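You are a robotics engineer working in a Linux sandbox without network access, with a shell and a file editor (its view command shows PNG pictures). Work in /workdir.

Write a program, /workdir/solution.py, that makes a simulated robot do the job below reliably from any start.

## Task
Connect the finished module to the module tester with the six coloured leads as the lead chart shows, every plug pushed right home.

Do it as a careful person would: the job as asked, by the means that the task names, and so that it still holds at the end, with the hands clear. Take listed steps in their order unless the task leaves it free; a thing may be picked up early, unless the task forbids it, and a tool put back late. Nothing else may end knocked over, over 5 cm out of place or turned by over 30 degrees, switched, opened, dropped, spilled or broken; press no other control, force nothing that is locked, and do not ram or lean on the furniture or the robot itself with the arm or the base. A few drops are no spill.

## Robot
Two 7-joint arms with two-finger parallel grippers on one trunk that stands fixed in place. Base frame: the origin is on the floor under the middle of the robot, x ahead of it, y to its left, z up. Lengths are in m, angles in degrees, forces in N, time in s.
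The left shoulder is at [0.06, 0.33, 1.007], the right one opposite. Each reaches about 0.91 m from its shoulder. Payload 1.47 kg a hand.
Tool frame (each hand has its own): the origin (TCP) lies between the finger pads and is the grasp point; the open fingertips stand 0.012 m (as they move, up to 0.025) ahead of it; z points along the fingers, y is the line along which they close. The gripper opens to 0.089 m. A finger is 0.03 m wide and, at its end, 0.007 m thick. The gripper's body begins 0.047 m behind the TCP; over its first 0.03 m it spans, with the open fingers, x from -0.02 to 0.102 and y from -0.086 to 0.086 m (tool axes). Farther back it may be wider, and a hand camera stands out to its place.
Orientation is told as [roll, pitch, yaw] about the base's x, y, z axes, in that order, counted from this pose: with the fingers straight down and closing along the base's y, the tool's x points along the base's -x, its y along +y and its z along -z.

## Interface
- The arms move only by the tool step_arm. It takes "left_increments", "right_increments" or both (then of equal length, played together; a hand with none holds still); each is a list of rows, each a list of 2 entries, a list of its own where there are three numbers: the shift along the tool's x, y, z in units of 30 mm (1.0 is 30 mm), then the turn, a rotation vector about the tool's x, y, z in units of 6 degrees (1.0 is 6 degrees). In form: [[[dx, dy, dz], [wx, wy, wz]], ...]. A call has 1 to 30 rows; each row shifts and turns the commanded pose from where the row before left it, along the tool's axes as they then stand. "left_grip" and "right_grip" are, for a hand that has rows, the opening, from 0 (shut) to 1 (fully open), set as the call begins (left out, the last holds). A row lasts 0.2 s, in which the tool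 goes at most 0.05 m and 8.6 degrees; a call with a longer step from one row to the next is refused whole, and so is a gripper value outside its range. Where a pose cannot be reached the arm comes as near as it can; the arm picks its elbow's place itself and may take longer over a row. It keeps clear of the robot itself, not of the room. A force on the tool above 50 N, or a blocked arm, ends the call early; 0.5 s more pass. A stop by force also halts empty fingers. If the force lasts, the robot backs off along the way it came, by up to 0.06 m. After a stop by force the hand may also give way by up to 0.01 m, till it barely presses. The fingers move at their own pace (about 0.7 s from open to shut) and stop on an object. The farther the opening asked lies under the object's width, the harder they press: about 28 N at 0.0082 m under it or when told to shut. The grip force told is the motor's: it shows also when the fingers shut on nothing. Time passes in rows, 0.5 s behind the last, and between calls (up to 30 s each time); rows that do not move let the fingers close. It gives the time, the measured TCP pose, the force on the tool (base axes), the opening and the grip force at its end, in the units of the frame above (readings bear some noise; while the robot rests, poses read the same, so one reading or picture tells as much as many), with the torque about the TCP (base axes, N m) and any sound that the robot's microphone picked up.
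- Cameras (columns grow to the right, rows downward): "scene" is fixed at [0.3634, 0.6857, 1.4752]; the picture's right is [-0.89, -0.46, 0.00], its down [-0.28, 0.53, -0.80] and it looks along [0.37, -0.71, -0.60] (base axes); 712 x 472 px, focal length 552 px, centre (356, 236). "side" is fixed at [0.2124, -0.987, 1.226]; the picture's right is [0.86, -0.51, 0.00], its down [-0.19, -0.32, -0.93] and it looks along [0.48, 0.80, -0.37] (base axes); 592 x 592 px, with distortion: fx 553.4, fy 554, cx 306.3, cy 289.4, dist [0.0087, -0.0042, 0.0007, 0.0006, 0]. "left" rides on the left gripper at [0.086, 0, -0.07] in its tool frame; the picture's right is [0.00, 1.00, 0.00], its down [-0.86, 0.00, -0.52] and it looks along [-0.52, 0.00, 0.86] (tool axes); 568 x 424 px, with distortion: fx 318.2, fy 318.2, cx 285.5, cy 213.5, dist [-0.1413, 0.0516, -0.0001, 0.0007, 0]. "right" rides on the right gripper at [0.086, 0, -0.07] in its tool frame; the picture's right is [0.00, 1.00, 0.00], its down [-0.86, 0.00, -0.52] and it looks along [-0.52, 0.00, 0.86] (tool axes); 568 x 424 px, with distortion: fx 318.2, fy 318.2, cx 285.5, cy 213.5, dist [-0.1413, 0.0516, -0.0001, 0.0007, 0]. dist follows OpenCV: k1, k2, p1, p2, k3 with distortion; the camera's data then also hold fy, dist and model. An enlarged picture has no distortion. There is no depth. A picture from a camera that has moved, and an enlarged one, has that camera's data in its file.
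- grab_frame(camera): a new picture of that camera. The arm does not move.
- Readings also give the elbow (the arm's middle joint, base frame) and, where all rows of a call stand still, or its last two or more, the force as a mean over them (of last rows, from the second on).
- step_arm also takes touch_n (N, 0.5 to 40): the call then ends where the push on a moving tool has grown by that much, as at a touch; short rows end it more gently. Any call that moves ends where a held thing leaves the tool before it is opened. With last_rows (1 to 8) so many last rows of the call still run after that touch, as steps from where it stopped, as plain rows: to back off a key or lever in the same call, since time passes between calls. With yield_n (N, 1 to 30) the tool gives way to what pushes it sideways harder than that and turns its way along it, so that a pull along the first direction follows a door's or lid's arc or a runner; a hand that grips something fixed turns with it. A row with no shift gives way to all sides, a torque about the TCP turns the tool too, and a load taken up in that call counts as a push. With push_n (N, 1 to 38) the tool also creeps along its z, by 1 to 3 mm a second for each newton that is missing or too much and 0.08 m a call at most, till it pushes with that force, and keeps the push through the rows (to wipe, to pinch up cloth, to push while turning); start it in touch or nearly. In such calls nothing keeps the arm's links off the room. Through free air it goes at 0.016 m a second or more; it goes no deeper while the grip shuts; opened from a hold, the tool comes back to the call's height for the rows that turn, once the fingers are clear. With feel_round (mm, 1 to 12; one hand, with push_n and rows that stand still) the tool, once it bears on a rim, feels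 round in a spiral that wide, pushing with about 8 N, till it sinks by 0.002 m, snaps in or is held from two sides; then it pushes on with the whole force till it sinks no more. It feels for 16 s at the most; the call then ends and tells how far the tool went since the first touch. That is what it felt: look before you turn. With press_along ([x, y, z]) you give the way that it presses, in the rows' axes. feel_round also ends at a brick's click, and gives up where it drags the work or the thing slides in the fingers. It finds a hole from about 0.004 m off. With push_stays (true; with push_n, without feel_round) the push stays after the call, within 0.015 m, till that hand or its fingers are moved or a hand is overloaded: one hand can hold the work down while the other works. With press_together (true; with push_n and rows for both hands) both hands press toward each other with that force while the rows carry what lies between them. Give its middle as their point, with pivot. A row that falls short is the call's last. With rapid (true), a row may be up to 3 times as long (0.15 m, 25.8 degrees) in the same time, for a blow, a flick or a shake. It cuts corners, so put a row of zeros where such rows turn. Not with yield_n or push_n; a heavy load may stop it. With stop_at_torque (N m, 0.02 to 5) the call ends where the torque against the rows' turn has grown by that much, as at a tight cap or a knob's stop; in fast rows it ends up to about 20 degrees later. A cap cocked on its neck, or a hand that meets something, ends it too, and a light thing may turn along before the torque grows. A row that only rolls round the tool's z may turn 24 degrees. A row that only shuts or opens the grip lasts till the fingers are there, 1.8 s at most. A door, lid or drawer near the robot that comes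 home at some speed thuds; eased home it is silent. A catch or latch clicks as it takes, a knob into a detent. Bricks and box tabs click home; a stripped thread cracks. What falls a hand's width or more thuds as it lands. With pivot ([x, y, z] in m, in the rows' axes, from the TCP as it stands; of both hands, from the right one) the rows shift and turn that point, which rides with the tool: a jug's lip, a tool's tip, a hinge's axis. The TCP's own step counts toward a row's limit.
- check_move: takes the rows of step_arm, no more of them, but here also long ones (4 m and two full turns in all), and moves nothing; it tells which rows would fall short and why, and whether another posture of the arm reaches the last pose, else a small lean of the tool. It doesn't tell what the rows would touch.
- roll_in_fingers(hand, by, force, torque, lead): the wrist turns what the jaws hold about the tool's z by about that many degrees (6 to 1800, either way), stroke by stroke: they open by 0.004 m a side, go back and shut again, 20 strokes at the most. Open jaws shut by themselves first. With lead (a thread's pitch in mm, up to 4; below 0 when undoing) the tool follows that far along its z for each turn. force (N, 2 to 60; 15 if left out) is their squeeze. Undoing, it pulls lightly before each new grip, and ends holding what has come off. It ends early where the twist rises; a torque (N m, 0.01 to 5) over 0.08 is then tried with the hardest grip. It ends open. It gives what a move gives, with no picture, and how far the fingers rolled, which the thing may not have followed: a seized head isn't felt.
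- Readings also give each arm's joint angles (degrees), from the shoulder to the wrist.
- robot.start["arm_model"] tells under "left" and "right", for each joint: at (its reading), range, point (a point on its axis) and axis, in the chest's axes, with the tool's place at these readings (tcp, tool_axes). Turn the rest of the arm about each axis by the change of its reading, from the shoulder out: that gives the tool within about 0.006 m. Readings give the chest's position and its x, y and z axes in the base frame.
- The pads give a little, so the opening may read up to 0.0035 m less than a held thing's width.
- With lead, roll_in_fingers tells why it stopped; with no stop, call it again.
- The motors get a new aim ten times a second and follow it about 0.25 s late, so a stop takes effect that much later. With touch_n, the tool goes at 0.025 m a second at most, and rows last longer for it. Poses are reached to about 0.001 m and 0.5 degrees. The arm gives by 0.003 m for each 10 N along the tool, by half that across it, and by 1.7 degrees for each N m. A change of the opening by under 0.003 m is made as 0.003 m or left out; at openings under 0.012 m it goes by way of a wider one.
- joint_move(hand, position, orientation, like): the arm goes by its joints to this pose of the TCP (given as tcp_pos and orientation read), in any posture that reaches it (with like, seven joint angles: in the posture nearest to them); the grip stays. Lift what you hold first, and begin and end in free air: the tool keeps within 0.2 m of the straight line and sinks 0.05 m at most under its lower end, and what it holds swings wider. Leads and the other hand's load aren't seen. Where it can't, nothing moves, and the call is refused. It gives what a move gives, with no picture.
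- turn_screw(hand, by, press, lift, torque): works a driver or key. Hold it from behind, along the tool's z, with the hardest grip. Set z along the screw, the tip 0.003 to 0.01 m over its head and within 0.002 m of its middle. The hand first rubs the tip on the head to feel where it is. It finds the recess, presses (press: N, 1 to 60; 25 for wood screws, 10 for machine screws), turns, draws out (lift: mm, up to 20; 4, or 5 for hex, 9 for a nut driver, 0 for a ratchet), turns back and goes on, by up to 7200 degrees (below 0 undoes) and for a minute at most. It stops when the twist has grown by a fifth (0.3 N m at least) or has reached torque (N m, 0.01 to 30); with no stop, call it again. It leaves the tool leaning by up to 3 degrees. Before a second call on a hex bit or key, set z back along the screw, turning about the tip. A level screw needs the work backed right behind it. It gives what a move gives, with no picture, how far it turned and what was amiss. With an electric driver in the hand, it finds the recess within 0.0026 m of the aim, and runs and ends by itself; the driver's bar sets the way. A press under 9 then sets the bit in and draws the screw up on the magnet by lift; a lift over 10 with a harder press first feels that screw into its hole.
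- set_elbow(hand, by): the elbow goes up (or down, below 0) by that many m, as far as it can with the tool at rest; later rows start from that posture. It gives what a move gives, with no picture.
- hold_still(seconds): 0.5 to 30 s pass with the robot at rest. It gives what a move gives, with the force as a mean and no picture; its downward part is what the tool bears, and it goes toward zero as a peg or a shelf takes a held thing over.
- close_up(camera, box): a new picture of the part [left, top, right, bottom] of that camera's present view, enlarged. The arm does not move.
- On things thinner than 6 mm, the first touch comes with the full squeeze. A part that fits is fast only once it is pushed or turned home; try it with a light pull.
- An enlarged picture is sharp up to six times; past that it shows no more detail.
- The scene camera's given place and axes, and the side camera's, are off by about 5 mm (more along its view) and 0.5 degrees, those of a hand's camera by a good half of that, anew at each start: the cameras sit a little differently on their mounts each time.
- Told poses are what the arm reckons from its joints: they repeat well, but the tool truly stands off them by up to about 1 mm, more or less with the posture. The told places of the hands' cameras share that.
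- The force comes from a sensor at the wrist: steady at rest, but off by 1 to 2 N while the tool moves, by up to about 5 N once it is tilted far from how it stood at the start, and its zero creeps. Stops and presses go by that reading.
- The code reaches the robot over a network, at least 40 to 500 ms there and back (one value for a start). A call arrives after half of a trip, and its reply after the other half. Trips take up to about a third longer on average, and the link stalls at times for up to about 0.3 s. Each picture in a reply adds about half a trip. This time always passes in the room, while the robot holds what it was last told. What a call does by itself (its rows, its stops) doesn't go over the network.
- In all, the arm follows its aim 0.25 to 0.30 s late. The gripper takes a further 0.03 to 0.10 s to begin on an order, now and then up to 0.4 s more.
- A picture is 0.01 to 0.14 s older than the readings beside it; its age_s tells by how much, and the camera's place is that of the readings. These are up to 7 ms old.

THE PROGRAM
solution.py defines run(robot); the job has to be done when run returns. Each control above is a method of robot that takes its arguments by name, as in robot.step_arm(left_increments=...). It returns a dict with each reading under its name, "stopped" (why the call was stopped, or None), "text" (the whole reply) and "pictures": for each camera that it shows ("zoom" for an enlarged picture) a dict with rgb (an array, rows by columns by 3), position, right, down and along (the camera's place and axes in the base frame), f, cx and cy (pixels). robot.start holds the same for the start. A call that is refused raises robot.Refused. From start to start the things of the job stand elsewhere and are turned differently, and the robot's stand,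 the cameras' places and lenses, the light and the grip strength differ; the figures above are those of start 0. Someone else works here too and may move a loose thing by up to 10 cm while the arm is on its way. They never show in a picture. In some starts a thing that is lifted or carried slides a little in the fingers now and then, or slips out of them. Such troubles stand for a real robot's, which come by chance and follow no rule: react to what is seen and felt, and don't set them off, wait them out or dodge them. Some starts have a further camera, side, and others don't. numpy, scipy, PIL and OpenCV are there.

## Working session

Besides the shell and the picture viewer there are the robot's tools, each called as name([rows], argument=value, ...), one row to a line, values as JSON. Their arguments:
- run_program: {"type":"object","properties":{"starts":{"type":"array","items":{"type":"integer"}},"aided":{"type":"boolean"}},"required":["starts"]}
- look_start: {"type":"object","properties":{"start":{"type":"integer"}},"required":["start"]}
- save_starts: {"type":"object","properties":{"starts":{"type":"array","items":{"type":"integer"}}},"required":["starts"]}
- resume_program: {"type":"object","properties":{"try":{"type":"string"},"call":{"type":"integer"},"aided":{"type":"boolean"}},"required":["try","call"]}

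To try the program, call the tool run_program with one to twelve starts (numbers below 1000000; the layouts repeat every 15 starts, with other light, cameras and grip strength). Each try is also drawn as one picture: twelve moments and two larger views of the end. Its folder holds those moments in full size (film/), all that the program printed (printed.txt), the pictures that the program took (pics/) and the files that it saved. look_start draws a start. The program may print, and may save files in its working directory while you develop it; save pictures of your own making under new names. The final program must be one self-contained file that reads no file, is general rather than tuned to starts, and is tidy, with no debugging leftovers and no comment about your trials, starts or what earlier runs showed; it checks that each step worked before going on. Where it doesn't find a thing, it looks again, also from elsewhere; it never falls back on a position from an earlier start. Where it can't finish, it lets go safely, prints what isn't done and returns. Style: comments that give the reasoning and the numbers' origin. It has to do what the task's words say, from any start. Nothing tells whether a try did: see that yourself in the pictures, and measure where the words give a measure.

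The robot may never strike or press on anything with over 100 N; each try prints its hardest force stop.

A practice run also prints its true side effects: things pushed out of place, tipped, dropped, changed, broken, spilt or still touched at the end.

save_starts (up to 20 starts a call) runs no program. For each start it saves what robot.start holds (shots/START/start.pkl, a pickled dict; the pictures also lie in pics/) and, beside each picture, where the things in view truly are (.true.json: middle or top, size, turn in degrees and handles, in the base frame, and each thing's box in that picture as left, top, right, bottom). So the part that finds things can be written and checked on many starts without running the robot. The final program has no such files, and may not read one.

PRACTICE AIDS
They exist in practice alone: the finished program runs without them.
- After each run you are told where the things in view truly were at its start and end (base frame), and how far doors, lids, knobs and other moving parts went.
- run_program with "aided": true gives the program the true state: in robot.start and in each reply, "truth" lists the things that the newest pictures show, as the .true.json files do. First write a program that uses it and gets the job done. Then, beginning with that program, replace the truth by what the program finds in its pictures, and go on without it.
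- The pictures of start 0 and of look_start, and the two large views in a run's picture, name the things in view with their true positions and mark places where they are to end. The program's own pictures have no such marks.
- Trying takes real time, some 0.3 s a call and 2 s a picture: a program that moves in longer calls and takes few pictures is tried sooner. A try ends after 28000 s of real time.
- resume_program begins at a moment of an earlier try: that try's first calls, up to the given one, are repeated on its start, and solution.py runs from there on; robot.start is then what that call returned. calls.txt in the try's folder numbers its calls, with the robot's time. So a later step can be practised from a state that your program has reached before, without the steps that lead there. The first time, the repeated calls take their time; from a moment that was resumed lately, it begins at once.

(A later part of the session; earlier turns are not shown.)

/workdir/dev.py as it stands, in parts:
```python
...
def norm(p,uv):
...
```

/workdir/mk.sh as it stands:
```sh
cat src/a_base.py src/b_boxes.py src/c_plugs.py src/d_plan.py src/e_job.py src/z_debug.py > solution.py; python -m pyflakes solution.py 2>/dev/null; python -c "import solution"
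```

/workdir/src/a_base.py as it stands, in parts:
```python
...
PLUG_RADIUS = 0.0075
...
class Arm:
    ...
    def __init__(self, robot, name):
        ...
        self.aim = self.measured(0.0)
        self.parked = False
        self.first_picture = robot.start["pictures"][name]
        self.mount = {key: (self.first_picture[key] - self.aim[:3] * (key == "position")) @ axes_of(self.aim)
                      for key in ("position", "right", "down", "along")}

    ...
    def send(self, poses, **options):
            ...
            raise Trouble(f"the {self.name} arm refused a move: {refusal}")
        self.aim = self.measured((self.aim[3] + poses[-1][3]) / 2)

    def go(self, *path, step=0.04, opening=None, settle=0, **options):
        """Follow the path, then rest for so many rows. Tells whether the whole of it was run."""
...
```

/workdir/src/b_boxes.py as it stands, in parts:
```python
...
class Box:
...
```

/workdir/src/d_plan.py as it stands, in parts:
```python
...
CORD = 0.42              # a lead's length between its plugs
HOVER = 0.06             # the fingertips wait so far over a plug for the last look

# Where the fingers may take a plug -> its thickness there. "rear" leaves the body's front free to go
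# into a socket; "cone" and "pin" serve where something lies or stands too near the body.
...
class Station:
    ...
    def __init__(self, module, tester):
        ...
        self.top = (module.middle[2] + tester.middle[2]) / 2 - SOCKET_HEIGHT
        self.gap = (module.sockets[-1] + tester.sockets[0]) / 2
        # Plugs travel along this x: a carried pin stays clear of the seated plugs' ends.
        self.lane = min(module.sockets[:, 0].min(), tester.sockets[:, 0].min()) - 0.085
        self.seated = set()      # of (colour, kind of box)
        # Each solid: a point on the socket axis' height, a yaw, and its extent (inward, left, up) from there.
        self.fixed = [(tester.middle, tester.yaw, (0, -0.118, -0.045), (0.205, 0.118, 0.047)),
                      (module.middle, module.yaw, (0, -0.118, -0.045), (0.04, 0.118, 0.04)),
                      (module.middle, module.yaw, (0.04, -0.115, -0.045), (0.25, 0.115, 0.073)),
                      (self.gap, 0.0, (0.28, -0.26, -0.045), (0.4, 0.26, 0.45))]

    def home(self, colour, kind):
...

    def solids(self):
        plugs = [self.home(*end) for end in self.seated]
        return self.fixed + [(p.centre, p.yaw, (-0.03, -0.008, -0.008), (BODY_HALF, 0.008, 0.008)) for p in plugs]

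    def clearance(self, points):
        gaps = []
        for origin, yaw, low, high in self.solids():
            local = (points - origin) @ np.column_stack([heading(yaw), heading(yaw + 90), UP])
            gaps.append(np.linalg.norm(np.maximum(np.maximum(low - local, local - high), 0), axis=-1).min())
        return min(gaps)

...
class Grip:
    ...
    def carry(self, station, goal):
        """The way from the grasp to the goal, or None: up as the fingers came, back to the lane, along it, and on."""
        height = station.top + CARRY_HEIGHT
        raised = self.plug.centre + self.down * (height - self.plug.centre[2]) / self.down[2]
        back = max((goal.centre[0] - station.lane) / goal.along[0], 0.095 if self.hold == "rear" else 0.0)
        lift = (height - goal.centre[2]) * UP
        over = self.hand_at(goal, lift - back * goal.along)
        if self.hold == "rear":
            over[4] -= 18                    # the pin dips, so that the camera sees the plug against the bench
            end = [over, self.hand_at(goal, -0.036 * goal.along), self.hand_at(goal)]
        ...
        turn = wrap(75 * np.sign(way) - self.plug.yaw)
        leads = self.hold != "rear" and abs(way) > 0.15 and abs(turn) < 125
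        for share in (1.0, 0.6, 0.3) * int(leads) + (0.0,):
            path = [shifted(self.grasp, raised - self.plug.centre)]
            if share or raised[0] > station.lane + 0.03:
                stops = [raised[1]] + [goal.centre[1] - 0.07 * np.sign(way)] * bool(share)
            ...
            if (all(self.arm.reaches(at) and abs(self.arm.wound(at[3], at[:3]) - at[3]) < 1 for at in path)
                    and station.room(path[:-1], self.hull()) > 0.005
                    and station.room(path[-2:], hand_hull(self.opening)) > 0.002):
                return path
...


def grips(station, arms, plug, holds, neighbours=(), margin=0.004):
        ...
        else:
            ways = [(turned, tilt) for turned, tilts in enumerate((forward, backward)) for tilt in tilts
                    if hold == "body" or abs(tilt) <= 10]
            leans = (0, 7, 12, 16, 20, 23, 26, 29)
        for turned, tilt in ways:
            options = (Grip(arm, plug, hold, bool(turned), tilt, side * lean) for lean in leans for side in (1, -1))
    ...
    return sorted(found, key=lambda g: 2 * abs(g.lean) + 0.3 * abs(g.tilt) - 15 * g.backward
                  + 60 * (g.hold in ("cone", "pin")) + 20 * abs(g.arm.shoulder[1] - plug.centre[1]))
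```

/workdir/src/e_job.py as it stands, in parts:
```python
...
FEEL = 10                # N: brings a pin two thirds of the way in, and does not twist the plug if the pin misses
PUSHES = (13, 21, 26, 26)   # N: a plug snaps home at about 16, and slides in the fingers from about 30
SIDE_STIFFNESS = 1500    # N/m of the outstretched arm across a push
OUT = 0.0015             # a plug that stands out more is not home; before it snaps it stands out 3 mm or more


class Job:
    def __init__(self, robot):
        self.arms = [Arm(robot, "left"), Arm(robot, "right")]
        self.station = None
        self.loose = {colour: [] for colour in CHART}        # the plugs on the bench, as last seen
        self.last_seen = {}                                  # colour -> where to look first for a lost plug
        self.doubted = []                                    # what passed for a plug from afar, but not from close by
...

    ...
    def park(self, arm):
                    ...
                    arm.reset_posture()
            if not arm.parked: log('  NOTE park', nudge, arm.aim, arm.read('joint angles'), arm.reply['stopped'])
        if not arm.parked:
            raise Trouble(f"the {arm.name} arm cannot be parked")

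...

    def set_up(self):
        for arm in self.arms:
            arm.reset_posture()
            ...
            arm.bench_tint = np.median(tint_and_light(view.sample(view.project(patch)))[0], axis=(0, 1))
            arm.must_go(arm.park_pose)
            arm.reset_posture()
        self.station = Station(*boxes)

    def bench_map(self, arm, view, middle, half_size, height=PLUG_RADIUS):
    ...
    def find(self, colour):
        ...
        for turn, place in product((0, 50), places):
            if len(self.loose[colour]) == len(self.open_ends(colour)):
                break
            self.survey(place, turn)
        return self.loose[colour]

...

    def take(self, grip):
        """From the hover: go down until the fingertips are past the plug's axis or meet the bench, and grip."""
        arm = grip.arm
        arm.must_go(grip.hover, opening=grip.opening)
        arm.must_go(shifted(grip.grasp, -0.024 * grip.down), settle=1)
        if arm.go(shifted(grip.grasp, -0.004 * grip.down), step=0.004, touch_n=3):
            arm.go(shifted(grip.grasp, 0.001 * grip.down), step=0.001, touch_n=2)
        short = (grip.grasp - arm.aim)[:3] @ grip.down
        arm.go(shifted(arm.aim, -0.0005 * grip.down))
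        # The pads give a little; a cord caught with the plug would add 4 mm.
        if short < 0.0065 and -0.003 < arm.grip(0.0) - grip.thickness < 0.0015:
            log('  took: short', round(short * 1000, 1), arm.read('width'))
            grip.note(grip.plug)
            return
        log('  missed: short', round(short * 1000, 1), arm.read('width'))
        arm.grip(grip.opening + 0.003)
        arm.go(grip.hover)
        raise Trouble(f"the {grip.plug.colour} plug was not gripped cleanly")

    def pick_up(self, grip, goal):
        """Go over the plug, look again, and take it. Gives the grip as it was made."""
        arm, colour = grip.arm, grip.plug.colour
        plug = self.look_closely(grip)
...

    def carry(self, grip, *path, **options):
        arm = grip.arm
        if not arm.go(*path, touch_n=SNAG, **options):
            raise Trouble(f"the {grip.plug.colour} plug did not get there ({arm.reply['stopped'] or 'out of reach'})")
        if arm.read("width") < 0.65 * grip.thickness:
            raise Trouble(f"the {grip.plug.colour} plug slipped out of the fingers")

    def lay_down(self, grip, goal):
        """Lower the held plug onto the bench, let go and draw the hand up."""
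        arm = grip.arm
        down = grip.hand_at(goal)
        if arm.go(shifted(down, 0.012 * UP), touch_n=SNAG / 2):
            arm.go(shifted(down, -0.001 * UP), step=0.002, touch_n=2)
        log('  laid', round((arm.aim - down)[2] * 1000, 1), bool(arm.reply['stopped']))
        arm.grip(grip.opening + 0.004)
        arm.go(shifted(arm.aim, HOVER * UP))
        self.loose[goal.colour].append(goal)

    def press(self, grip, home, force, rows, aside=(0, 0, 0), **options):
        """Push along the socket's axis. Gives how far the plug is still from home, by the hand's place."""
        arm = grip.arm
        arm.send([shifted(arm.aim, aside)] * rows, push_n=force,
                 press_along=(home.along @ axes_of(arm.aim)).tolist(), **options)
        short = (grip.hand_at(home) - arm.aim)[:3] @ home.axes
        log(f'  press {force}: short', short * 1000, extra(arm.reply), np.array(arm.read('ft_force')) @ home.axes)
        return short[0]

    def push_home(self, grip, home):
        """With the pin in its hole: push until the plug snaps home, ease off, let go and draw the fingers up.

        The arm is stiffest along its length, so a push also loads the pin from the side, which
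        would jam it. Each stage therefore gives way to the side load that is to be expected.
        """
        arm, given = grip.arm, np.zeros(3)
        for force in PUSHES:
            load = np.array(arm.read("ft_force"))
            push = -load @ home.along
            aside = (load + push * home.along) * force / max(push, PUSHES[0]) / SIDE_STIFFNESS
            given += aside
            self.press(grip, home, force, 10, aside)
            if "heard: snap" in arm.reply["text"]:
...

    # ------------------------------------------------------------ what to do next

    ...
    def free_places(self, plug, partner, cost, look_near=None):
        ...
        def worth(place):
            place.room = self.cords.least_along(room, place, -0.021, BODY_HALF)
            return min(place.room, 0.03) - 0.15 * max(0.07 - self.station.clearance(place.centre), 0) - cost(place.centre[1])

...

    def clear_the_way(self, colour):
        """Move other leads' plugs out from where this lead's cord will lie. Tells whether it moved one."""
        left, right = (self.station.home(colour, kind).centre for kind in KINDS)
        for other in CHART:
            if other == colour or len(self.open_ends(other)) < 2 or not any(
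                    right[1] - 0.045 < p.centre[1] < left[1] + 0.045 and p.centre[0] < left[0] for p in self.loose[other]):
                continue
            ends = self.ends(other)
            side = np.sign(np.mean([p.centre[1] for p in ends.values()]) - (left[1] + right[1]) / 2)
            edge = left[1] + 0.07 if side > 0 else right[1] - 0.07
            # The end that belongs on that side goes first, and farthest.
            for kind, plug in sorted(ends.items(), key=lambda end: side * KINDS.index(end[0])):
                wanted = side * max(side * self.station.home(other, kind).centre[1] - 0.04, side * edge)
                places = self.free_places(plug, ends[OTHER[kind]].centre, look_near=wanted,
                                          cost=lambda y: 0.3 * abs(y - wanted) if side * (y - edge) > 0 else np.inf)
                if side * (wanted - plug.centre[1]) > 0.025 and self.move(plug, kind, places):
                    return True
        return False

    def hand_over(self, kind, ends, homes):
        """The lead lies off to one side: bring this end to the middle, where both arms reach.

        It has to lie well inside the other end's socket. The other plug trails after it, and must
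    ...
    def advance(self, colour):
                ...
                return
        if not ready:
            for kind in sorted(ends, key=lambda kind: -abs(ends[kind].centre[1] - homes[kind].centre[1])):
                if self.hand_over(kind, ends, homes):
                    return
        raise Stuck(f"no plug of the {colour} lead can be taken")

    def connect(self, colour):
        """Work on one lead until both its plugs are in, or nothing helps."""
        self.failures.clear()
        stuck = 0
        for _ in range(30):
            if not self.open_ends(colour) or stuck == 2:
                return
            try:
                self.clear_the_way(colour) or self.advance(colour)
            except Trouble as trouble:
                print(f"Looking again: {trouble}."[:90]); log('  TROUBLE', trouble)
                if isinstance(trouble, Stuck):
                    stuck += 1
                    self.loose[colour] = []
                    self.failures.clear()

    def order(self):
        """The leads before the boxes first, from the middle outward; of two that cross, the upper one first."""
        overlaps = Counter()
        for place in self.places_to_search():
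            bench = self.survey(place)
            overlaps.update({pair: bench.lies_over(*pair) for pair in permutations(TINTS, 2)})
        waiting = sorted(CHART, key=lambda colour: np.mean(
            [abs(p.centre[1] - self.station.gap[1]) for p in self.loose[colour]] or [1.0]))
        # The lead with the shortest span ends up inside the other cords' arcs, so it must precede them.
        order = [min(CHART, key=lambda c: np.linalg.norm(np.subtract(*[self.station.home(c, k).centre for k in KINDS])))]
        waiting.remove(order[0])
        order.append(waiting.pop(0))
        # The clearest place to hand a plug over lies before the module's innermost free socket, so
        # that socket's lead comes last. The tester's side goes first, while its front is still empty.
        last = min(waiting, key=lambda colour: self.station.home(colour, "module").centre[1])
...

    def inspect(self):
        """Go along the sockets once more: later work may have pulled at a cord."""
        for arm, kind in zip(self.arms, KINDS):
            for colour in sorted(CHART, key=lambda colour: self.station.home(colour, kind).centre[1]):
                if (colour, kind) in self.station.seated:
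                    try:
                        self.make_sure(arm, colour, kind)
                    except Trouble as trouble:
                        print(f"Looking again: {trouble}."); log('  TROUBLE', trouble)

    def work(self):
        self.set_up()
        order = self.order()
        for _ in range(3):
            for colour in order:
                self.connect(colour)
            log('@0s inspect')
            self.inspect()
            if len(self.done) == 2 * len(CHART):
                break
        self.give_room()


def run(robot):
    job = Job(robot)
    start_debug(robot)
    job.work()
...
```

View /workdir/v/m.png

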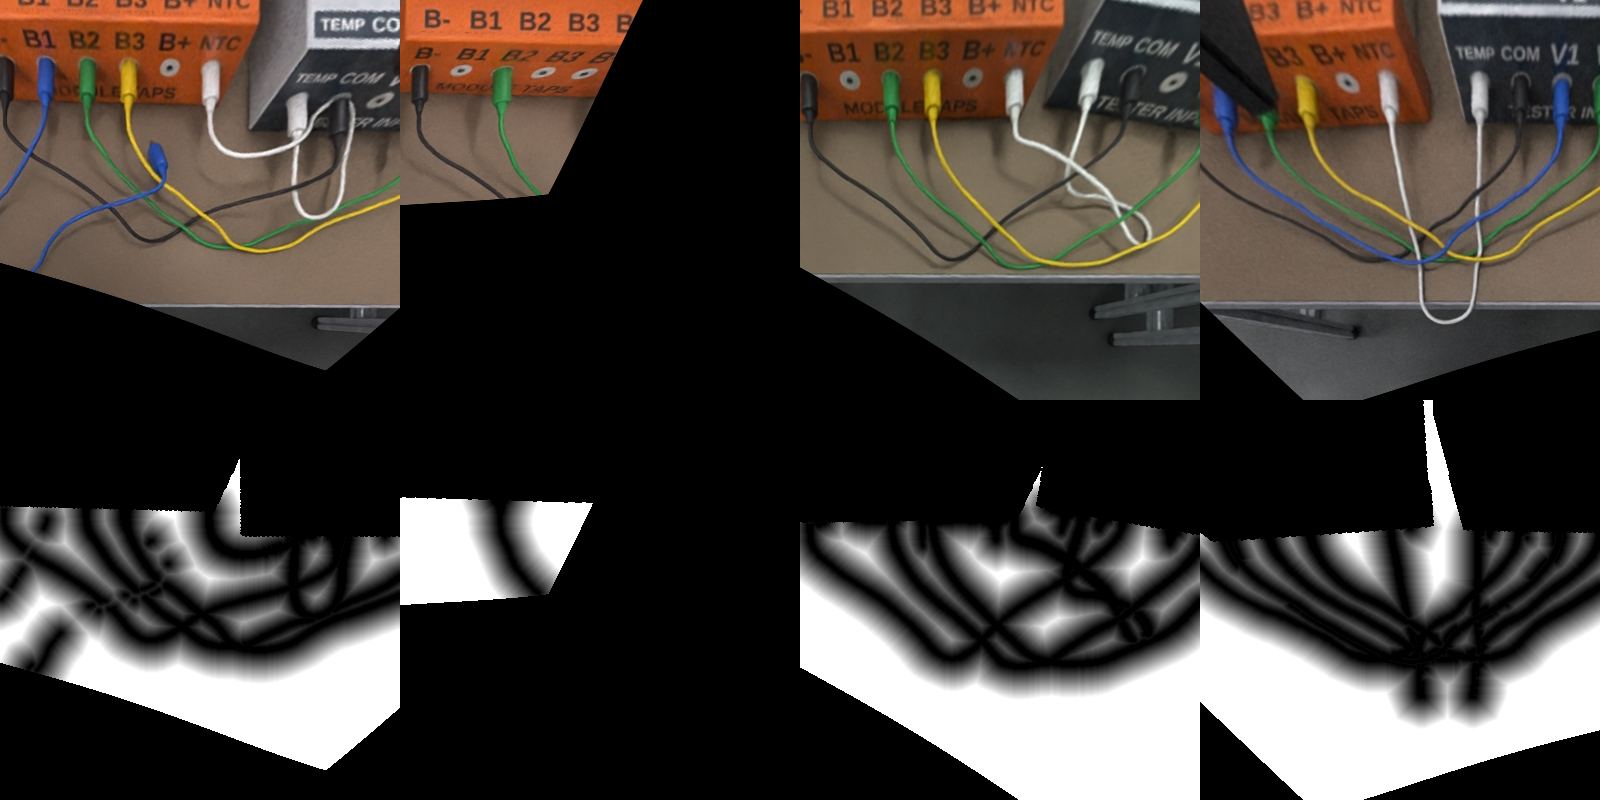

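```bash
cd /workdir && python - <<'EOF'
def sub(path, old, new, count=1):
    t = open(path).read()
    assert t.count(old) == 1, (path, t.count(old), old[:70])
    open(path, 'w').write(t.replace(old, new))
P='src/d_plan.py'
sub(P, '''HOVER = 0.06             # the fingertips wait so far over a plug for the last look
''', '''HOVER = 0.06             # the fingertips wait so far over a plug for the last look
DRAW_BACK = 0.025        # what stands out before the fingers; so far back, it is out from under any cord
''')
sub(P, '''        self.seated = set()      # of (colour, kind of box)
        # Each solid: a point on the socket axis' height, a yaw, and its extent (inward, left, up) from there.
        self.fixed = [(tester.middle, tester.yaw, (0, -0.118, -0.045), (0.205, 0.118, 0.047)),
                      (module.middle, module.yaw, (0, -0.118, -0.045), (0.04, 0.118, 0.04)),
                      (module.middle, module.yaw, (0.04, -0.115, -0.045), (0.25, 0.115, 0.073)),
                      (self.gap, 0.0, (0.28, -0.26, -0.045), (0.4, 0.26, 0.45))]
''', '''        self.seated = set()      # of (colour, kind of box)
''')
sub(P, '''        self.gap = (module.sockets[-1] + tester.sockets[0]) / 2
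        # Plugs travel along this x: a carried pin stays clear of the seated plugs' ends.
        self.lane = min(module.sockets[:, 0].min(), tester.sockets[:, 0].min()) - 0.085
        self.seated = set()      # of (colour, kind of box)
''', '''        self.gap = (module.sockets[-1] + tester.sockets[0]) / 2
        self.seated = set()      # of (colour, kind of box)

    @property
    def lane(self):
        """Plugs travel along this x: a carried pin stays clear of the seated plugs' ends."""
        return min(box.sockets[:, 0].min() for box in self.boxes.values()) - 0.085
''')
sub(P, '''    def solids(self):
        plugs = [self.home(*end) for end in self.seated]
        return self.fixed + [(p.centre, p.yaw, (-0.03, -0.008, -0.008), (BODY_HALF, 0.008, 0.008)) for p in plugs]
''', '''    def solids(self):
        """Each as a point on the socket axis' height, a yaw, and its extent (inward, left, up) from there."""
        module, tester = self.boxes.values()
        plugs = [self.home(*end) for end in self.seated]
        return [(tester.middle, tester.yaw, (0, -0.118, -SOCKET_HEIGHT), (0.205, 0.118, LID["tester"])),
                (module.middle, module.yaw, (0, -0.118, -SOCKET_HEIGHT), (0.04, 0.118, LID["module"])),
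                (module.middle, module.yaw, (0.04, -0.115, -SOCKET_HEIGHT), (0.25, 0.115, 0.073)),
                (self.gap, 0.0, (0.28, -0.26, -SOCKET_HEIGHT), (0.4, 0.26, 0.45)),                 # the chart
                *((p.centre, p.yaw, (-0.03, -0.008, -0.008), (BODY_HALF, 0.008, 0.008)) for p in plugs)]
''')
sub(P, '''        """The way from the grasp to the goal, or None: up as the fingers came, back to the lane, along it, and on."""
        height = station.top + CARRY_HEIGHT
        raised = self.plug.centre + self.down * (height - self.plug.centre[2]) / self.down[2]
        back = max((goal.centre[0] - station.lane) / goal.along[0], 0.095 if self.hold == "rear" else 0.0)
        lift = (height - goal.centre[2]) * UP
        over = self.hand_at(goal, lift - back * goal.along)
        if self.hold == "rear":
''', '''        """The way from the grasp to the goal, or None: a little back, up, to the lane, along it, and on."""
        height = station.top + CARRY_HEIGHT
        seating = goal.centre[2] > station.top + SOCKET_HEIGHT / 2
        # A cord that lay over the pin would be lifted with it, and end up pinched in the socket.
        draws = (0.0015 * UP - share * DRAW_BACK * heading(self.plug.yaw) for share in (1, 0.5))
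        drawn = next((shift for shift in draws if station.room([shifted(self.grasp, shift)], self.hull()) > 0.005), 0 * UP)
        raised = self.plug.centre + drawn + self.down * (height - self.plug.centre[2]) / self.down[2]
        back = max((goal.centre[0] - station.lane) / goal.along[0], 0.095 * seating)
        lift = (height - goal.centre[2]) * UP
        over = self.hand_at(goal, lift - back * goal.along)
        if seating:
''')
sub(P, '''        leads = self.hold != "rear" and abs(way) > 0.15 and abs(turn) < 125
''', '''        leads = not seating and abs(way) > 0.15 and abs(turn) < 125
''')
sub(P, '''            path = [shifted(self.grasp, raised - self.plug.centre)]
''', '''            path = [shifted(self.grasp, drawn), shifted(self.grasp, raised - self.plug.centre)]
''')
sub(P, '''                    and station.room(path[:-1], self.hull()) > 0.005
''', '''                    and station.room(path[1:-1], self.hull()) > 0.005
''')
sub(P, '''            ways = [(turned, tilt) for turned, tilts in enumerate((forward, backward)) for tilt in tilts
                    if hold == "body" or abs(tilt) <= 10]
            leans = (0, 7, 12, 16, 20, 23, 26, 29)
''', '''            # The pads' lowest corner must be where the pin is; behind the cone it can still catch the cord.
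            ways = [(turned, tilt) for turned, tilts in enumerate((forward, backward)) for tilt in tilts
                    if hold == "body" or abs(tilt) <= 10 and (hold == "cone" or tilt * (0.5 - turned) >= 0)]
            leans = (0, 7, 12, 16, 20, 23) + (26, 29) * (hold == "body")
''')

J='src/e_job.py'
sub(J, '''PUSHES = (13, 21, 26, 26)   # N: a plug snaps home at about 16, and slides in the fingers from about 30
''', '''PUSHES = (13, 17, 20)    # N: a plug snaps home at 12 to 16; from about 22 the tester slides
''')
sub(J, '''OUT = 0.0015             # a plug that stands out more is not home; before it snaps it stands out 3 mm or more
''', '''OUT = 0.0015             # a plug that stands out more is not home; before it snaps it stands out 3 mm or more
PATIENCE = 2400          # s: about twice what the job takes when nothing goes wrong
''')
sub(J, '''        self.station = None
''', '''        self.station = None
        self.labels = {}                                     # kind of box -> the map of the labels on its top
''')
sub(J, '''    def set_up(self):
''', '''    def over_box(self, arm, box):
        """A pose from which the labels on the box's top are seen in the middle of the picture."""
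        return arm.drawn_in(pose(box.middle - 0.04 * box.inward + 0.15 * UP, box.yaw, 12))

    def set_up(self):
''')
sub(J, '''            arm.must_go(arm.park_pose)
            arm.reset_posture()
        self.station = Station(*boxes)
''', '''            arm.must_go(self.over_box(arm, box), settle=3)
            self.labels[kind] = lid_map(arm.look(), box)
            arm.must_go(arm.park_pose)
            arm.reset_posture()
        self.station = Station(*boxes)

    def check_box(self, kind):
        """See whether a box has slid, as the light tester does at a hard push or pull. Tells whether it has."""
        arm, box = self.arms[KINDS.index(kind)], self.station.boxes[kind]
        self.park(arm)                       # the same posture as at first has the same errors
        self.go_to(arm, self.over_box(arm, box), WIDE_OPEN)
        found = follow_box(arm.look(), box, self.labels[kind])
        log('  NOTE box', kind, (found.middle - box.middle) * 1000, round(found.yaw - box.yaw, 2))
        if np.linalg.norm(found.sockets - box.sockets, axis=1).max() < 0.001:
            return False
        self.station.boxes[kind] = found
        return True
''')
sub(J, '''            if len(self.loose[colour]) == len(self.open_ends(colour)):
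                break
''', '''            if len(self.loose[colour]) >= len(self.open_ends(colour)):
                break
''')
t=open(J).read()
a=t.index('    def take(self, grip):'); b=t.index('    def pick_up(')
t=t[:a]+'''    def take(self, grip):
        """From the hover: go down until the fingertips are past the plug's axis or meet the bench, and grip."""
        arm = grip.arm
        arm.must_go(grip.hover, opening=grip.opening)
        near = shifted(grip.grasp, -0.004 * grip.down)
        # A cord that hangs in the way gives at a few newtons more.
        if arm.go(near, step=0.005, touch_n=3) or ((near - arm.aim)[:3] @ grip.down > 0.003
                                                    and arm.go(near, step=0.003, touch_n=3)):
            arm.go(shifted(grip.grasp, 0.001 * grip.down), step=0.001, touch_n=2)
        short = (grip.grasp - arm.aim)[:3] @ grip.down
        arm.go(shifted(arm.aim, -0.0005 * grip.down))
        # The pads give a little; a cord caught with the plug would add 4 mm. Beside the cone the cord itself will do.
        if short < 0.0065 and max(0.002, (grip.thickness - 0.003) * (grip.hold != "cone")) < arm.grip(0.0) < grip.thickness + 0.0015:
            log('  took: short', round(short * 1000, 1), arm.read('width'))
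            grip.note(grip.plug)
            return
        log('  missed: short', round(short * 1000, 1), arm.read('width'))
        arm.grip(grip.opening + 0.003)
        arm.go(grip.hover)
        raise Trouble(f"the {grip.plug.colour} plug was not gripped cleanly")

'''+t[b:]
a=t.index('    def carry(self, grip, *path'); b=t.index('    # ------------------------------------------------------------ what to do next')
t=t[:a]+'''    def carry(self, grip, *path, **options):
        arm = grip.arm
        arrived = arm.go(*path, touch_n=SNAG, **options)
        if arm.read("width") < 0.0015:
            raise Trouble(f"the {grip.plug.colour} plug slipped out of the fingers")
        if not arrived:
            log('  NOTE carry', arm.aim, arm.read('ft_force'), arm.reply['stopped'])
            raise Trouble(f"the {grip.plug.colour} plug did not get there")

    def lay_down(self, grip, down):
        """Lower the hand to this pose or until the plug bears on something, let go and draw the hand up."""
        arm = grip.arm
        if arm.go(shifted(down, -0.012 * grip.down), touch_n=SNAG / 2):
            arm.go(shifted(down, 0.001 * grip.down), step=0.002, touch_n=2)
        log('  laid', round((arm.aim - down)[2] * 1000, 1), bool(arm.reply['stopped']))
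        arm.grip(grip.opening + 0.004)
        arm.go(shifted(arm.aim, -HOVER * grip.down))

    def put_back(self, grip):
        """After a mishap: take the plug back the way it came, which also frees a cord that has caught."""
        arm, colour = grip.arm, grip.plug.colour
        if arm.read("width") > 0.0015:
            legs = [np.linalg.norm([a - arm.aim[:3], b - arm.aim[:3], a - b], axis=1) @ (1, 1, -1)
                    for a, b in zip(np.array(grip.path)[:, :3], np.array(grip.path)[1:, :3])]
            passed = int(np.argmin(legs))
            if passed == 0 or arm.go(*grip.path[passed:0:-1], touch_n=SNAG):
                down = grip.path[0]
            else:
                down = arm.aim
            held = down[:3] + axes_of(down) @ grip.held
            self.lay_down(grip, shifted(down, grip.down * (self.station.top + PLUG_RADIUS - held[2]) / grip.down[2]))
        self.loose[colour] = []
        self.last_seen[colour] = arm.aim[:3]

    def press(self, arm, home, force, rows, aside=(0, 0, 0), **options):
        """Push along the socket's axis. Tells whether the plug was heard to snap home."""
        arm.send([shifted(arm.aim, aside)] * rows, push_n=force,
                 press_along=(home.along @ axes_of(arm.aim)).tolist(), **options)
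        log(f'  press {force}:', (arm.aim[:3] - home.centre) @ home.axes * 1000, extra(arm.reply), np.array(arm.read('ft_force')) @ home.axes)
        return "heard: snap" in arm.reply["text"]

    def push_home(self, grip, home):
        """With the pin in its hole: push until the plug snaps home, and ease off.

        The arm is stiffest along its length, so a push also loads the pin from the side, which
        would jam it. Each stage therefore gives way to the side load that is to be expected.
        """
        arm, given = grip.arm, np.zeros(3)
        for force in PUSHES:
            load = np.array(arm.read("ft_force"))
            push = -load @ home.along
            aside = (load + push * home.along) * force / max(push, PUSHES[0]) / SIDE_STIFFNESS
            given += aside
            if self.press(arm, home, force, 10, aside):
                break
        self.press(arm, home, 1, 8, -given)      # else the arm, which has given by some mm, would spring forward

    def leave(self, grip, home):
        """Let go of a plug in its socket, and draw the fingers up."""
        arm = grip.arm
        arm.grip(grip.opening + 0.002)
        back = shifted(arm.aim, -0.002 * home.along)
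        arm.must_go(back, shifted(back, 0.03 * UP), step=0.015)
        arm.go(arm.drawn_in(pose([*arm.aim[:2], home.centre[2] + 0.12], arm.aim[3], 5)))

    def plug_in(self, grip, kind):
        arm, colour = grip.arm, grip.plug.colour
        pin, tilt = PIN_TIP - BODY_HALF, grip.tilt
        self.carry(grip, *grip.path[:-2], settle=2)
        self.check_hold(grip)
        home = self.station.home(colour, kind)
        self.carry(grip, grip.hand_at(home, -(pin + 0.02) * home.along), settle=2)
        home = self.check_socket(arm, colour, kind)
        self.carry(grip, grip.hand_at(home, -(pin + 0.003) * home.along), step=0.004, settle=2)
        snapped = self.press(arm, home, FEEL, 3, feel_round=4)
        short = (grip.hand_at(home) - arm.aim)[:3] @ home.along
        log('  felt: short', (grip.hand_at(home) - arm.aim)[:3] @ home.axes * 1000)
        if short > 0.0105:                   # a pin that bears on the front is 16 mm short
            arm.go(shifted(arm.aim, -0.03 * home.along), step=0.003, touch_n=2 * SNAG)
            raise Trouble(f"the {colour} plug did not go into the {kind}")
        self.station.seated.add((colour, kind))
        if not snapped:
            # Held askew by a degree or two, the pin binds. Let go of, the plug lines up with its socket.
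            grip = Grip(arm, home.moved(np.array([-short, 0, 0, 0, 0])), "rear", False, tilt, 0)
            arm.grip(grip.opening)
            arm.go(grip.grasp, touch_n=3)
            arm.grip(0.0)
            self.push_home(grip, home)
        self.leave(grip, home)

    def make_sure(self, arm, colour, kind):
        """Look at a plug in its socket, and push it again as long as it stands out."""
        end = colour, kind
        self.done.discard(end)
        for tries_left in (2, 1, 0):
            gap = self.gap_at(arm, self.station.home(*end))
            if (gap is None or not -0.0025 < gap < OUT) and tries_left and self.check_box(kind):
                gap = self.gap_at(arm, self.station.home(*end))
            home = self.station.home(*end)
            self.station.seated.discard(end)
            self.last_seen[colour] = home.centre - 0.06 * home.along
            if gap is None:
                raise Trouble(f"the {colour} plug is not in the {kind}")
            plug = home.moved(np.array([-gap, 0, 0, 0, 0]))
            options = grips(self.station, [arm], plug, ["rear"], margin=0.002)
            if gap >= OUT and not (options and tries_left):
                self.loose[colour].append(plug)              # so it will be taken out and put in anew
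                raise Trouble(f"the {colour} plug does not go right home in the {kind}")
            self.station.seated.add(end)
            if gap < OUT:
                self.done.add(end)
                return
            self.go_to(arm, options[0].hover, options[0].opening)
            self.take(options[0])
            self.push_home(options[0], home)
            self.leave(options[0], home)

    def move(self, plug, end, goals=None):
        """Bring the plug of this end to the first of the resting places that an arm can manage, or,
        if none are given, into its socket. Tells whether there was a way."""
        colour, kind = plug.colour, None if goals else end
        self.last_seen[colour] = plug.centre
        if not plug.fresh:                   # look for it again before anything is planned
            self.loose[colour].remove(plug)
            self.find(colour)
            return True
        holds = ["rear"] if kind else ["body", "rear", "cone", "pin"]
        found = grips(self.station, self.arms, plug, holds, self.neighbours(plug))
        found = sorted((g for g in found if self.failures[end, bool(kind), g.hold, g.backward] < 2),
                       key=lambda g: self.failures[end, bool(kind), g.hold, g.backward])
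        if not found:
            return False
        ways = ((grip, goal, path) for goal in goals or [self.station.home(colour, end)]
                for grip in found if (path := grip.carry(self.station, goal)))
        for grip, goal, path in islice(ways, 12):
            arm = grip.arm
            self.give_room(arm)
            if arm.can_follow([*self.route(arm, grip.hover), grip.grasp, *path]):
                break
            log('  cannot', arm.name, grip.backward, grip.tilt, grip.lean, round(grip.yaw))
        else:
            return False
        log(f"@{self.clock():.0f}s", plug.colour, (plug.centre - self.station.gap)[:2], round(plug.yaw), '->', kind or ((goal.centre - self.station.gap)[:2], round(goal.yaw), round(1000 * goal.room)), arm.name, grip.hold, 'back' if grip.backward else 'fwd', grip.tilt, grip.lean)
        self.failures[end, bool(kind), grip.hold, grip.backward] += 1        # until it has worked
        grip = self.pick_up(grip, goal)
        # Cords are springy and brush each other, so any plug may shift from here on.
        for other in chain(*self.loose.values()):
            other.fresh = False
        for other in self.loose[colour]:
            pull = other.centre - goal.centre
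            if np.linalg.norm(pull) > TRAIL + 0.1:           # it will be dragged along
                other.centre, other.trust = goal.centre + pull * (TRAIL + 0.1) / np.linalg.norm(pull), 1.2
        try:
            if kind:
                self.plug_in(grip, kind)
            else:
                self.carry(grip, *grip.path[:-1])
                grip.down = -UP
                self.lay_down(grip, grip.path[-1])
                goal.fresh = False
                self.loose[colour].append(goal)
        except Trouble:
            if (colour, kind) not in self.station.seated:
                self.put_back(grip)
            raise
        if kind:
            self.make_sure(arm, colour, kind)
        self.failures.clear()
        self.park(arm)
        return True

'''+t[b:]
open(J,'w').write(t)

sub(J, '''            place.room = self.cords.least_along(room, place, -0.021, BODY_HALF)
''', '''            # A cord right under the tail would tip the plug; the farther back it crosses, the less it does.
            place.room = min(self.cords.least_along(room, place, first, last) + more
                             for first, last, more in ((-0.021, BODY_HALF, 0), (-0.04, -0.021, 0.004), (-0.06, -0.04, 0.014)))
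''')
t=open(J).read()
a=t.index('    def clear_the_way('); b=t.index('    def hand_over(')
t=t[:a]+'''    def clear_the_way(self, colour):
        """Move other leads' plugs out from where this lead's cord will lie. Tells whether it moved one."""
        left, right = (self.station.home(colour, kind).centre for kind in KINDS)
        for other in CHART:
            if other == colour or len(self.open_ends(colour)) < 2 or not any(
                    right[1] - 0.045 < p.centre[1] < left[1] + 0.045 and p.centre[0] < left[0] for p in self.loose[other]):
                continue
            ends, homes = self.ends(other), {kind: self.station.home(other, kind) for kind in KINDS}
            side = np.sign(np.mean([p.centre[1] for p in ends.values()]) - (left[1] + right[1]) / 2)
            edge = left[1] + 0.07 if side > 0 else right[1] - 0.07
            # The end that belongs on that side goes first: into its socket, or at least before it.
            for kind, plug in sorted(ends.items(), key=lambda end: side * KINDS.index(end[0])):
                if side * (homes[kind].centre[1] - edge) > 0 and self.move(plug, kind):
                    return True
                wanted = side * max(side * homes[kind].centre[1] - 0.04, side * edge + 0.015)
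                places = self.free_places(plug, ends.get(OTHER[kind], homes[OTHER[kind]]).centre, look_near=wanted,
                                          cost=lambda y: 0.3 * abs(y - wanted) if side * (y - edge) > 0 else np.inf)
                if side * (wanted - plug.centre[1]) > 0.04 and self.move(plug, kind, places):
                    return True
        return False

'''+t[b:]
a=t.index('        if not ready:\n'); b=t.index('    def order(self):')
t=t[:a]+'''        if not ready:
            for kind in sorted(ends, key=lambda kind: -abs(ends[kind].centre[1] - homes[kind].centre[1])):
                if self.hand_over(kind, ends, homes):
                    return
        # A plug that cannot be taken where it lies may come free when the other end is drawn to its socket.
        if not any(self.move(ends[kind], kind) for kind in ends if kind not in ready):
            raise Stuck(f"no plug of the {colour} lead can be taken")

    def clock(self):
        return max(arm.reply["clock"] for arm in self.arms)

    def note_trouble(self, trouble):
        print(f"Looking again: {trouble}.")
        log('  TROUBLE', trouble)

    def connect(self, colour):
        """Work on one lead until both its plugs are in, or nothing helps."""
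        self.failures.clear()
        stuck = 0
        for _ in range(30):
            if not self.open_ends(colour) or stuck == 2 or self.clock() > PATIENCE:
                return
            try:
                if any(arm.strained for arm in self.arms):
                    for arm, kind in zip(self.arms, KINDS):
                        arm.strained = False
                        self.check_box(kind)
                self.clear_the_way(colour) or self.advance(colour)
            except Trouble as trouble:
                self.note_trouble(trouble)
                if isinstance(trouble, Stuck):
                    stuck += 1
                    self.loose[colour] = []
                    self.failures.clear()

'''+t[b:]
a=t.index('    def inspect(self):')
t=t[:a]+'''    def inspect(self):
        """Go along the sockets once more: later work may have pulled at a cord."""
        for arm, kind in zip(self.arms, KINDS):
            with suppress(Trouble):
                self.check_box(kind)
            for colour in sorted(CHART, key=lambda colour: self.station.home(colour, kind).centre[1]):
                try:
                    self.make_sure(arm, colour, kind)
                    self.loose[colour] = []
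                except Trouble as trouble:
                    self.note_trouble(trouble)

    def work(self):
        try:
            self.set_up()
        except Trouble as trouble:
            self.note_trouble(trouble)
            self.set_up()
        order = self.order()
        for _ in range(3):
            for colour in order:
                self.connect(colour)
            log('@0s inspect')
            self.inspect()
            if len(self.done) == 2 * len(CHART) or self.clock() > PATIENCE:
                return


def run(robot):
    job = Job(robot)
    start_debug(robot)
    try:
        job.work()
    except Trouble as trouble:
        print(f"Giving up: {trouble}.")
    for arm in job.arms:
        with suppress(Trouble):
            if job.station:
                job.park(arm)
    missing = [f"{colour} in {CHART[colour][KINDS.index(kind)]}" for colour, kind in product(CHART, KINDS)
               if (colour, kind) not in job.done]
    print(f"Not done: {', '.join(missing)}." if missing else "All twelve plugs were seen right home.")
'''
open(J,'w').write(t)
sub(J, '''            if not arm.parked: log('  NOTE park', nudge, arm.aim, arm.read('joint angles'), arm.reply['stopped'])
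''', '''            log('  NOTE park', nudge, arm.aim, arm.read('joint angles'), arm.reply['stopped']) if not arm.parked else 0
''')
A='src/a_base.py'
sub(A, '''        self.parked = False
        self.first_picture''', '''        self.parked = False
        self.strained = False                      # a move was stopped by a force that could have shifted a box
        self.first_picture''')
sub(A, '''        self.aim = self.measured((self.aim[3] + poses[-1][3]) / 2)
''', '''        self.aim = self.measured((self.aim[3] + poses[-1][3]) / 2)
        self.strained |= bool(self.reply["stopped"]) and "push_n" not in options and options.get("touch_n", 50) > 5
''')
sub(P, '''                  + 60 * (g.hold in ("cone", "pin"))''', '''                  + 20 * (g.hold == "rear") + 60 * (g.hold in ("cone", "pin"))''')
EOF
sh mk.sh; grep -n "stopped" src/*.py | grep -v log
```

```text
src/a_base.py:133:        self.strained = False                      # a move was stopped by a force that could have shifted a box
src/a_base.py:197:        self.strained |= bool(self.reply["stopped"]) and "push_n" not in options and options.get("touch_n", 50) > 5
src/a_base.py:209:            if self.reply["stopped"] or np.linalg.norm(miss[:3]) > give or np.abs(miss[3:]).max() > 3:
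src/a_base.py:216:            raise Trouble(f"the {self.name} arm did not get there ({self.reply['stopped'] or 'out of reach'})")
src/z_debug.py:33:    t = reply['text']; m = re.search(r'first touch: (\[.*?\])', t); h = re.search(r'heard: (.*)', t); s = reply['stopped'] or ''
```

```bash
cd /workdir && python - <<'EOF'
def sub(path, old, new, count=1):
    t = open(path).read()
    assert t.count(old) == 1, (path, t.count(old), old[:70])
    open(path, 'w').write(t.replace(old, new))
J='src/e_job.py'
sub(J, '''        snapped = self.press(arm, home, FEEL, 3, feel_round=4)
''', '''        self.press(arm, home, FEEL, 3, feel_round=4)
''')
sub(J, '''        if not snapped:
            # Held askew by a degree or two, the pin binds. Let go of, the plug lines up with its socket.
            grip = Grip(arm, home.moved(np.array([-short, 0, 0, 0, 0])), "rear", False, tilt, 0)
            arm.grip(grip.opening)
            arm.go(grip.grasp, touch_n=3)
            arm.grip(0.0)
            self.push_home(grip, home)
        self.leave(grip, home)
''', '''        # Held askew by a degree or two, the pin binds. Let go of, the plug lines up with its socket.
        grip = Grip(arm, home.moved(np.array([-short, 0, 0, 0, 0])), "rear", False, tilt, 0)
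        arm.grip(grip.opening)
        arm.go(grip.grasp, touch_n=3)
        arm.grip(0.0)
        self.push_home(grip, home)
''')
sub(J, '''        """With the pin in its hole: push until the plug snaps home, and ease off.
''', '''        """With the pin in its hole: push until the plug snaps home, ease off, let go and draw the fingers up.
''')
sub(J, '''            if self.press(arm, home, force, 10, aside):
                break
        self.press(arm, home, 1, 8, -given)      # else the arm, which has given by some mm, would spring forward

    def leave(self, grip, home):
        """Let go of a plug in its socket, and draw the fingers up."""
        arm = grip.arm
''', '''            if arm.read("width") < PLUG_RADIUS or self.press(arm, home, force, 10, aside):
                break
        if arm.read("width") > PLUG_RADIUS:      # the arm has given by some mm, and would spring forward
            self.press(arm, home, 1, 8, -given)
''')
sub(J, '''            self.leave(options[0], home)
''', '')
sub(J, '''                    self.make_sure(arm, colour, kind)
                    self.loose[colour] = []
''', '''                    self.make_sure(arm, colour, kind)
''')
sub(J, '''    def clear_the_way(self, colour):
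        """Move other leads' plugs out from where this lead's cord will lie. Tells whether it moved one."""
        left, right = (self.station.home(colour, kind).centre for kind in KINDS)
        for other in CHART:
            if other == colour or len(self.open_ends(colour)) < 2 or not any(
''', '''    def clear_the_way(self, colour, later):
        """Move later leads' plugs out from where this lead's cord will lie. Tells whether it moved one."""
        left, right = (self.station.home(colour, kind).centre for kind in KINDS)
        for other in later:
            if len(self.open_ends(colour)) < 2 or not any(
''')
sub(J, '''    def connect(self, colour):
''', '''    def connect(self, colour, later):
''')
sub(J, '''        for _ in range(30):
''', '''        for step in range(30):
''')
sub(J, '''                self.clear_the_way(colour) or self.advance(colour)
''', '''                if step >= 12 or not self.clear_the_way(colour, later):
                    self.advance(colour)
''')
sub(J, '''            for colour in order:
                self.connect(colour)
''', '''            for place, colour in enumerate(order):
                self.connect(colour, order[place + 1:])
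''')
sub(J, "PATIENCE = 2400", "PATIENCE = 1800")
EOF
sh mk.sh
```

```text
(no output)
```

run_program(starts=[6], aided=true)

```text
start 6: the program ran to its end; ended at 1694 s after 809 calls; force stops 0; side effects: none; picture: runs/016_start6/film.png
truly, at the start (base frame, m): black test lead middle [0.639, 0.241, 0.743]; black test plug middle [0.619, 0.114, 0.747], turned 158.0 degrees; black test plug middle [0.567, 0.135, 0.747], turned 158.0 degrees; blue test lead middle [0.737, 0.469, 0.743]; blue test plug middle [0.824, 0.476, 0.747], turned -52.0 degrees; blue test plug middle [0.859, 0.432, 0.747], turned -52.0 degrees; green test lead middle [0.693, -0.257, 0.743]; green test plug middle [0.818, -0.228, 0.747], turned -90.0 degrees; green test plug middle [0.818, -0.284, 0.747], turned -90.0 degrees; yellow test lead middle [0.627, 0.42, 0.743]; yellow test plug middle [0.752, 0.447, 0.747], turned -92.0 degrees; yellow test plug middle [0.753, 0.394, 0.747], turned -89.0 degrees; red test lead middle [0.781, -0.325, 0.743]; red test plug middle [0.912, -0.34, 0.747], turned -124.0 degrees; red test plug middle [0.881, -0.387, 0.747], turned -124.0 degrees; white test lead middle [0.577, -0.125, 0.743]
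truly, at the end (base frame, m): black test lead middle [0.614, 0.151, 0.773]; black test plug middle [0.709, 0.3, 0.785], turned 89.0 degrees; black test plug middle [0.676, -0.008, 0.785], turned 90.0 degrees; blue test lead middle [0.609, 0.125, 0.77]; blue test plug middle [0.708, 0.262, 0.785], turned -91.0 degrees; blue test plug middle [0.676, -0.046, 0.785], turned -90.0 degrees; green test lead middle [0.603, 0.074, 0.765]; green test plug middle [0.707, 0.224, 0.785], turned -91.0 degrees; green test plug middle [0.676, -0.084, 0.785], turned -90.0 degrees; yellow test lead middle [0.602, 0.039, 0.766]; yellow test plug middle [0.706, 0.186, 0.785], turned -91.0 degrees; yellow test plug middle [0.676, -0.122, 0.785], turned -90.0 degrees; red test lead middle [0.601, -0.004, 0.768]; red test plug middle [0.706, 0.148, 0.785], turned -91.0 degrees; red test plug middle [0.676, -0.16, 0.785], turned -90.0 degrees; white test lead middle [0.573, 0.084, 0.755]
Looking again: the black plug needs another grip.
Looking again: the blue plug was not gripped cleanly.
Looking again: the blue plug was not gripped cleanly.
Looking again: the blue plug was not gripped cleanly.
Looking again: the blue plug was not gripped cleanly.
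Looking again: the red plug sits badly in the fingers.
All twelve plugs were seen right home.
```

run_program(starts=[13], aided=true)

```text
start 13: the program ran to its end; ended at 1616 s after 714 calls; force stops 0; side effects: none; picture: runs/017_start13/film.png
truly, at the start (base frame, m): black test lead middle [0.505, 0.018, 0.738]; black test plug middle [0.589, -0.079, 0.747], turned -152.0 degrees; black test plug middle [0.539, -0.105, 0.747], turned -152.0 degrees; blue test lead middle [0.771, 0.29, 0.743]; blue test plug middle [0.897, 0.315, 0.747], turned -91.0 degrees; blue test plug middle [0.896, 0.259, 0.747], turned -92.0 degrees; green test lead middle [0.652, -0.458, 0.743]; green test plug middle [0.776, -0.424, 0.747], turned -87.0 degrees; green test plug middle [0.779, -0.48, 0.747], turned -87.0 degrees; yellow test lead middle [0.581, 0.137, 0.743]; yellow test plug middle [0.679, 0.22, 0.747], turned -62.0 degrees; yellow test plug middle [0.705, 0.171, 0.747], turned -62.0 degrees; red test lead middle [0.692, -0.61, 0.743]; red test plug middle [0.801, -0.543, 0.747], turned -71.0 degrees; red test plug middle [0.82, -0.596, 0.747], turned -71.0 degrees; white test lead middle [0.557, -0.358, 0.743]
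truly, at the end (base frame, m): black test lead middle [0.585, -0.064, 0.765]; black test plug middle [0.671, 0.093, 0.785], turned -86.0 degrees; black test plug middle [0.68, -0.217, 0.785], turned -92.0 degrees; blue test lead middle [0.585, -0.101, 0.768]; blue test plug middle [0.673, 0.055, 0.785], turned -86.0 degrees; blue test plug middle [0.679, -0.255, 0.785], turned -91.0 degrees; green test lead middle [0.586, -0.139, 0.767]; green test plug middle [0.676, 0.017, 0.785], turned -86.0 degrees; green test plug middle [0.678, -0.293, 0.785], turned -92.0 degrees; yellow test lead middle [0.587, -0.176, 0.765]; yellow test plug middle [0.677, -0.021, 0.785], turned -86.0 degrees; yellow test plug middle [0.678, -0.331, 0.785], turned -92.0 degrees; red test lead middle [0.588, -0.215, 0.769]; red test plug middle [0.681, -0.058, 0.785], turned -86.0 degrees; red test plug middle [0.677, -0.369, 0.785], turned -91.0 degrees; white test lead middle [0.562, -0.137, 0.757]
Looking again: the yellow plug needs another grip.
Looking again: the blue plug needs another grip.
All twelve plugs were seen right home.
```

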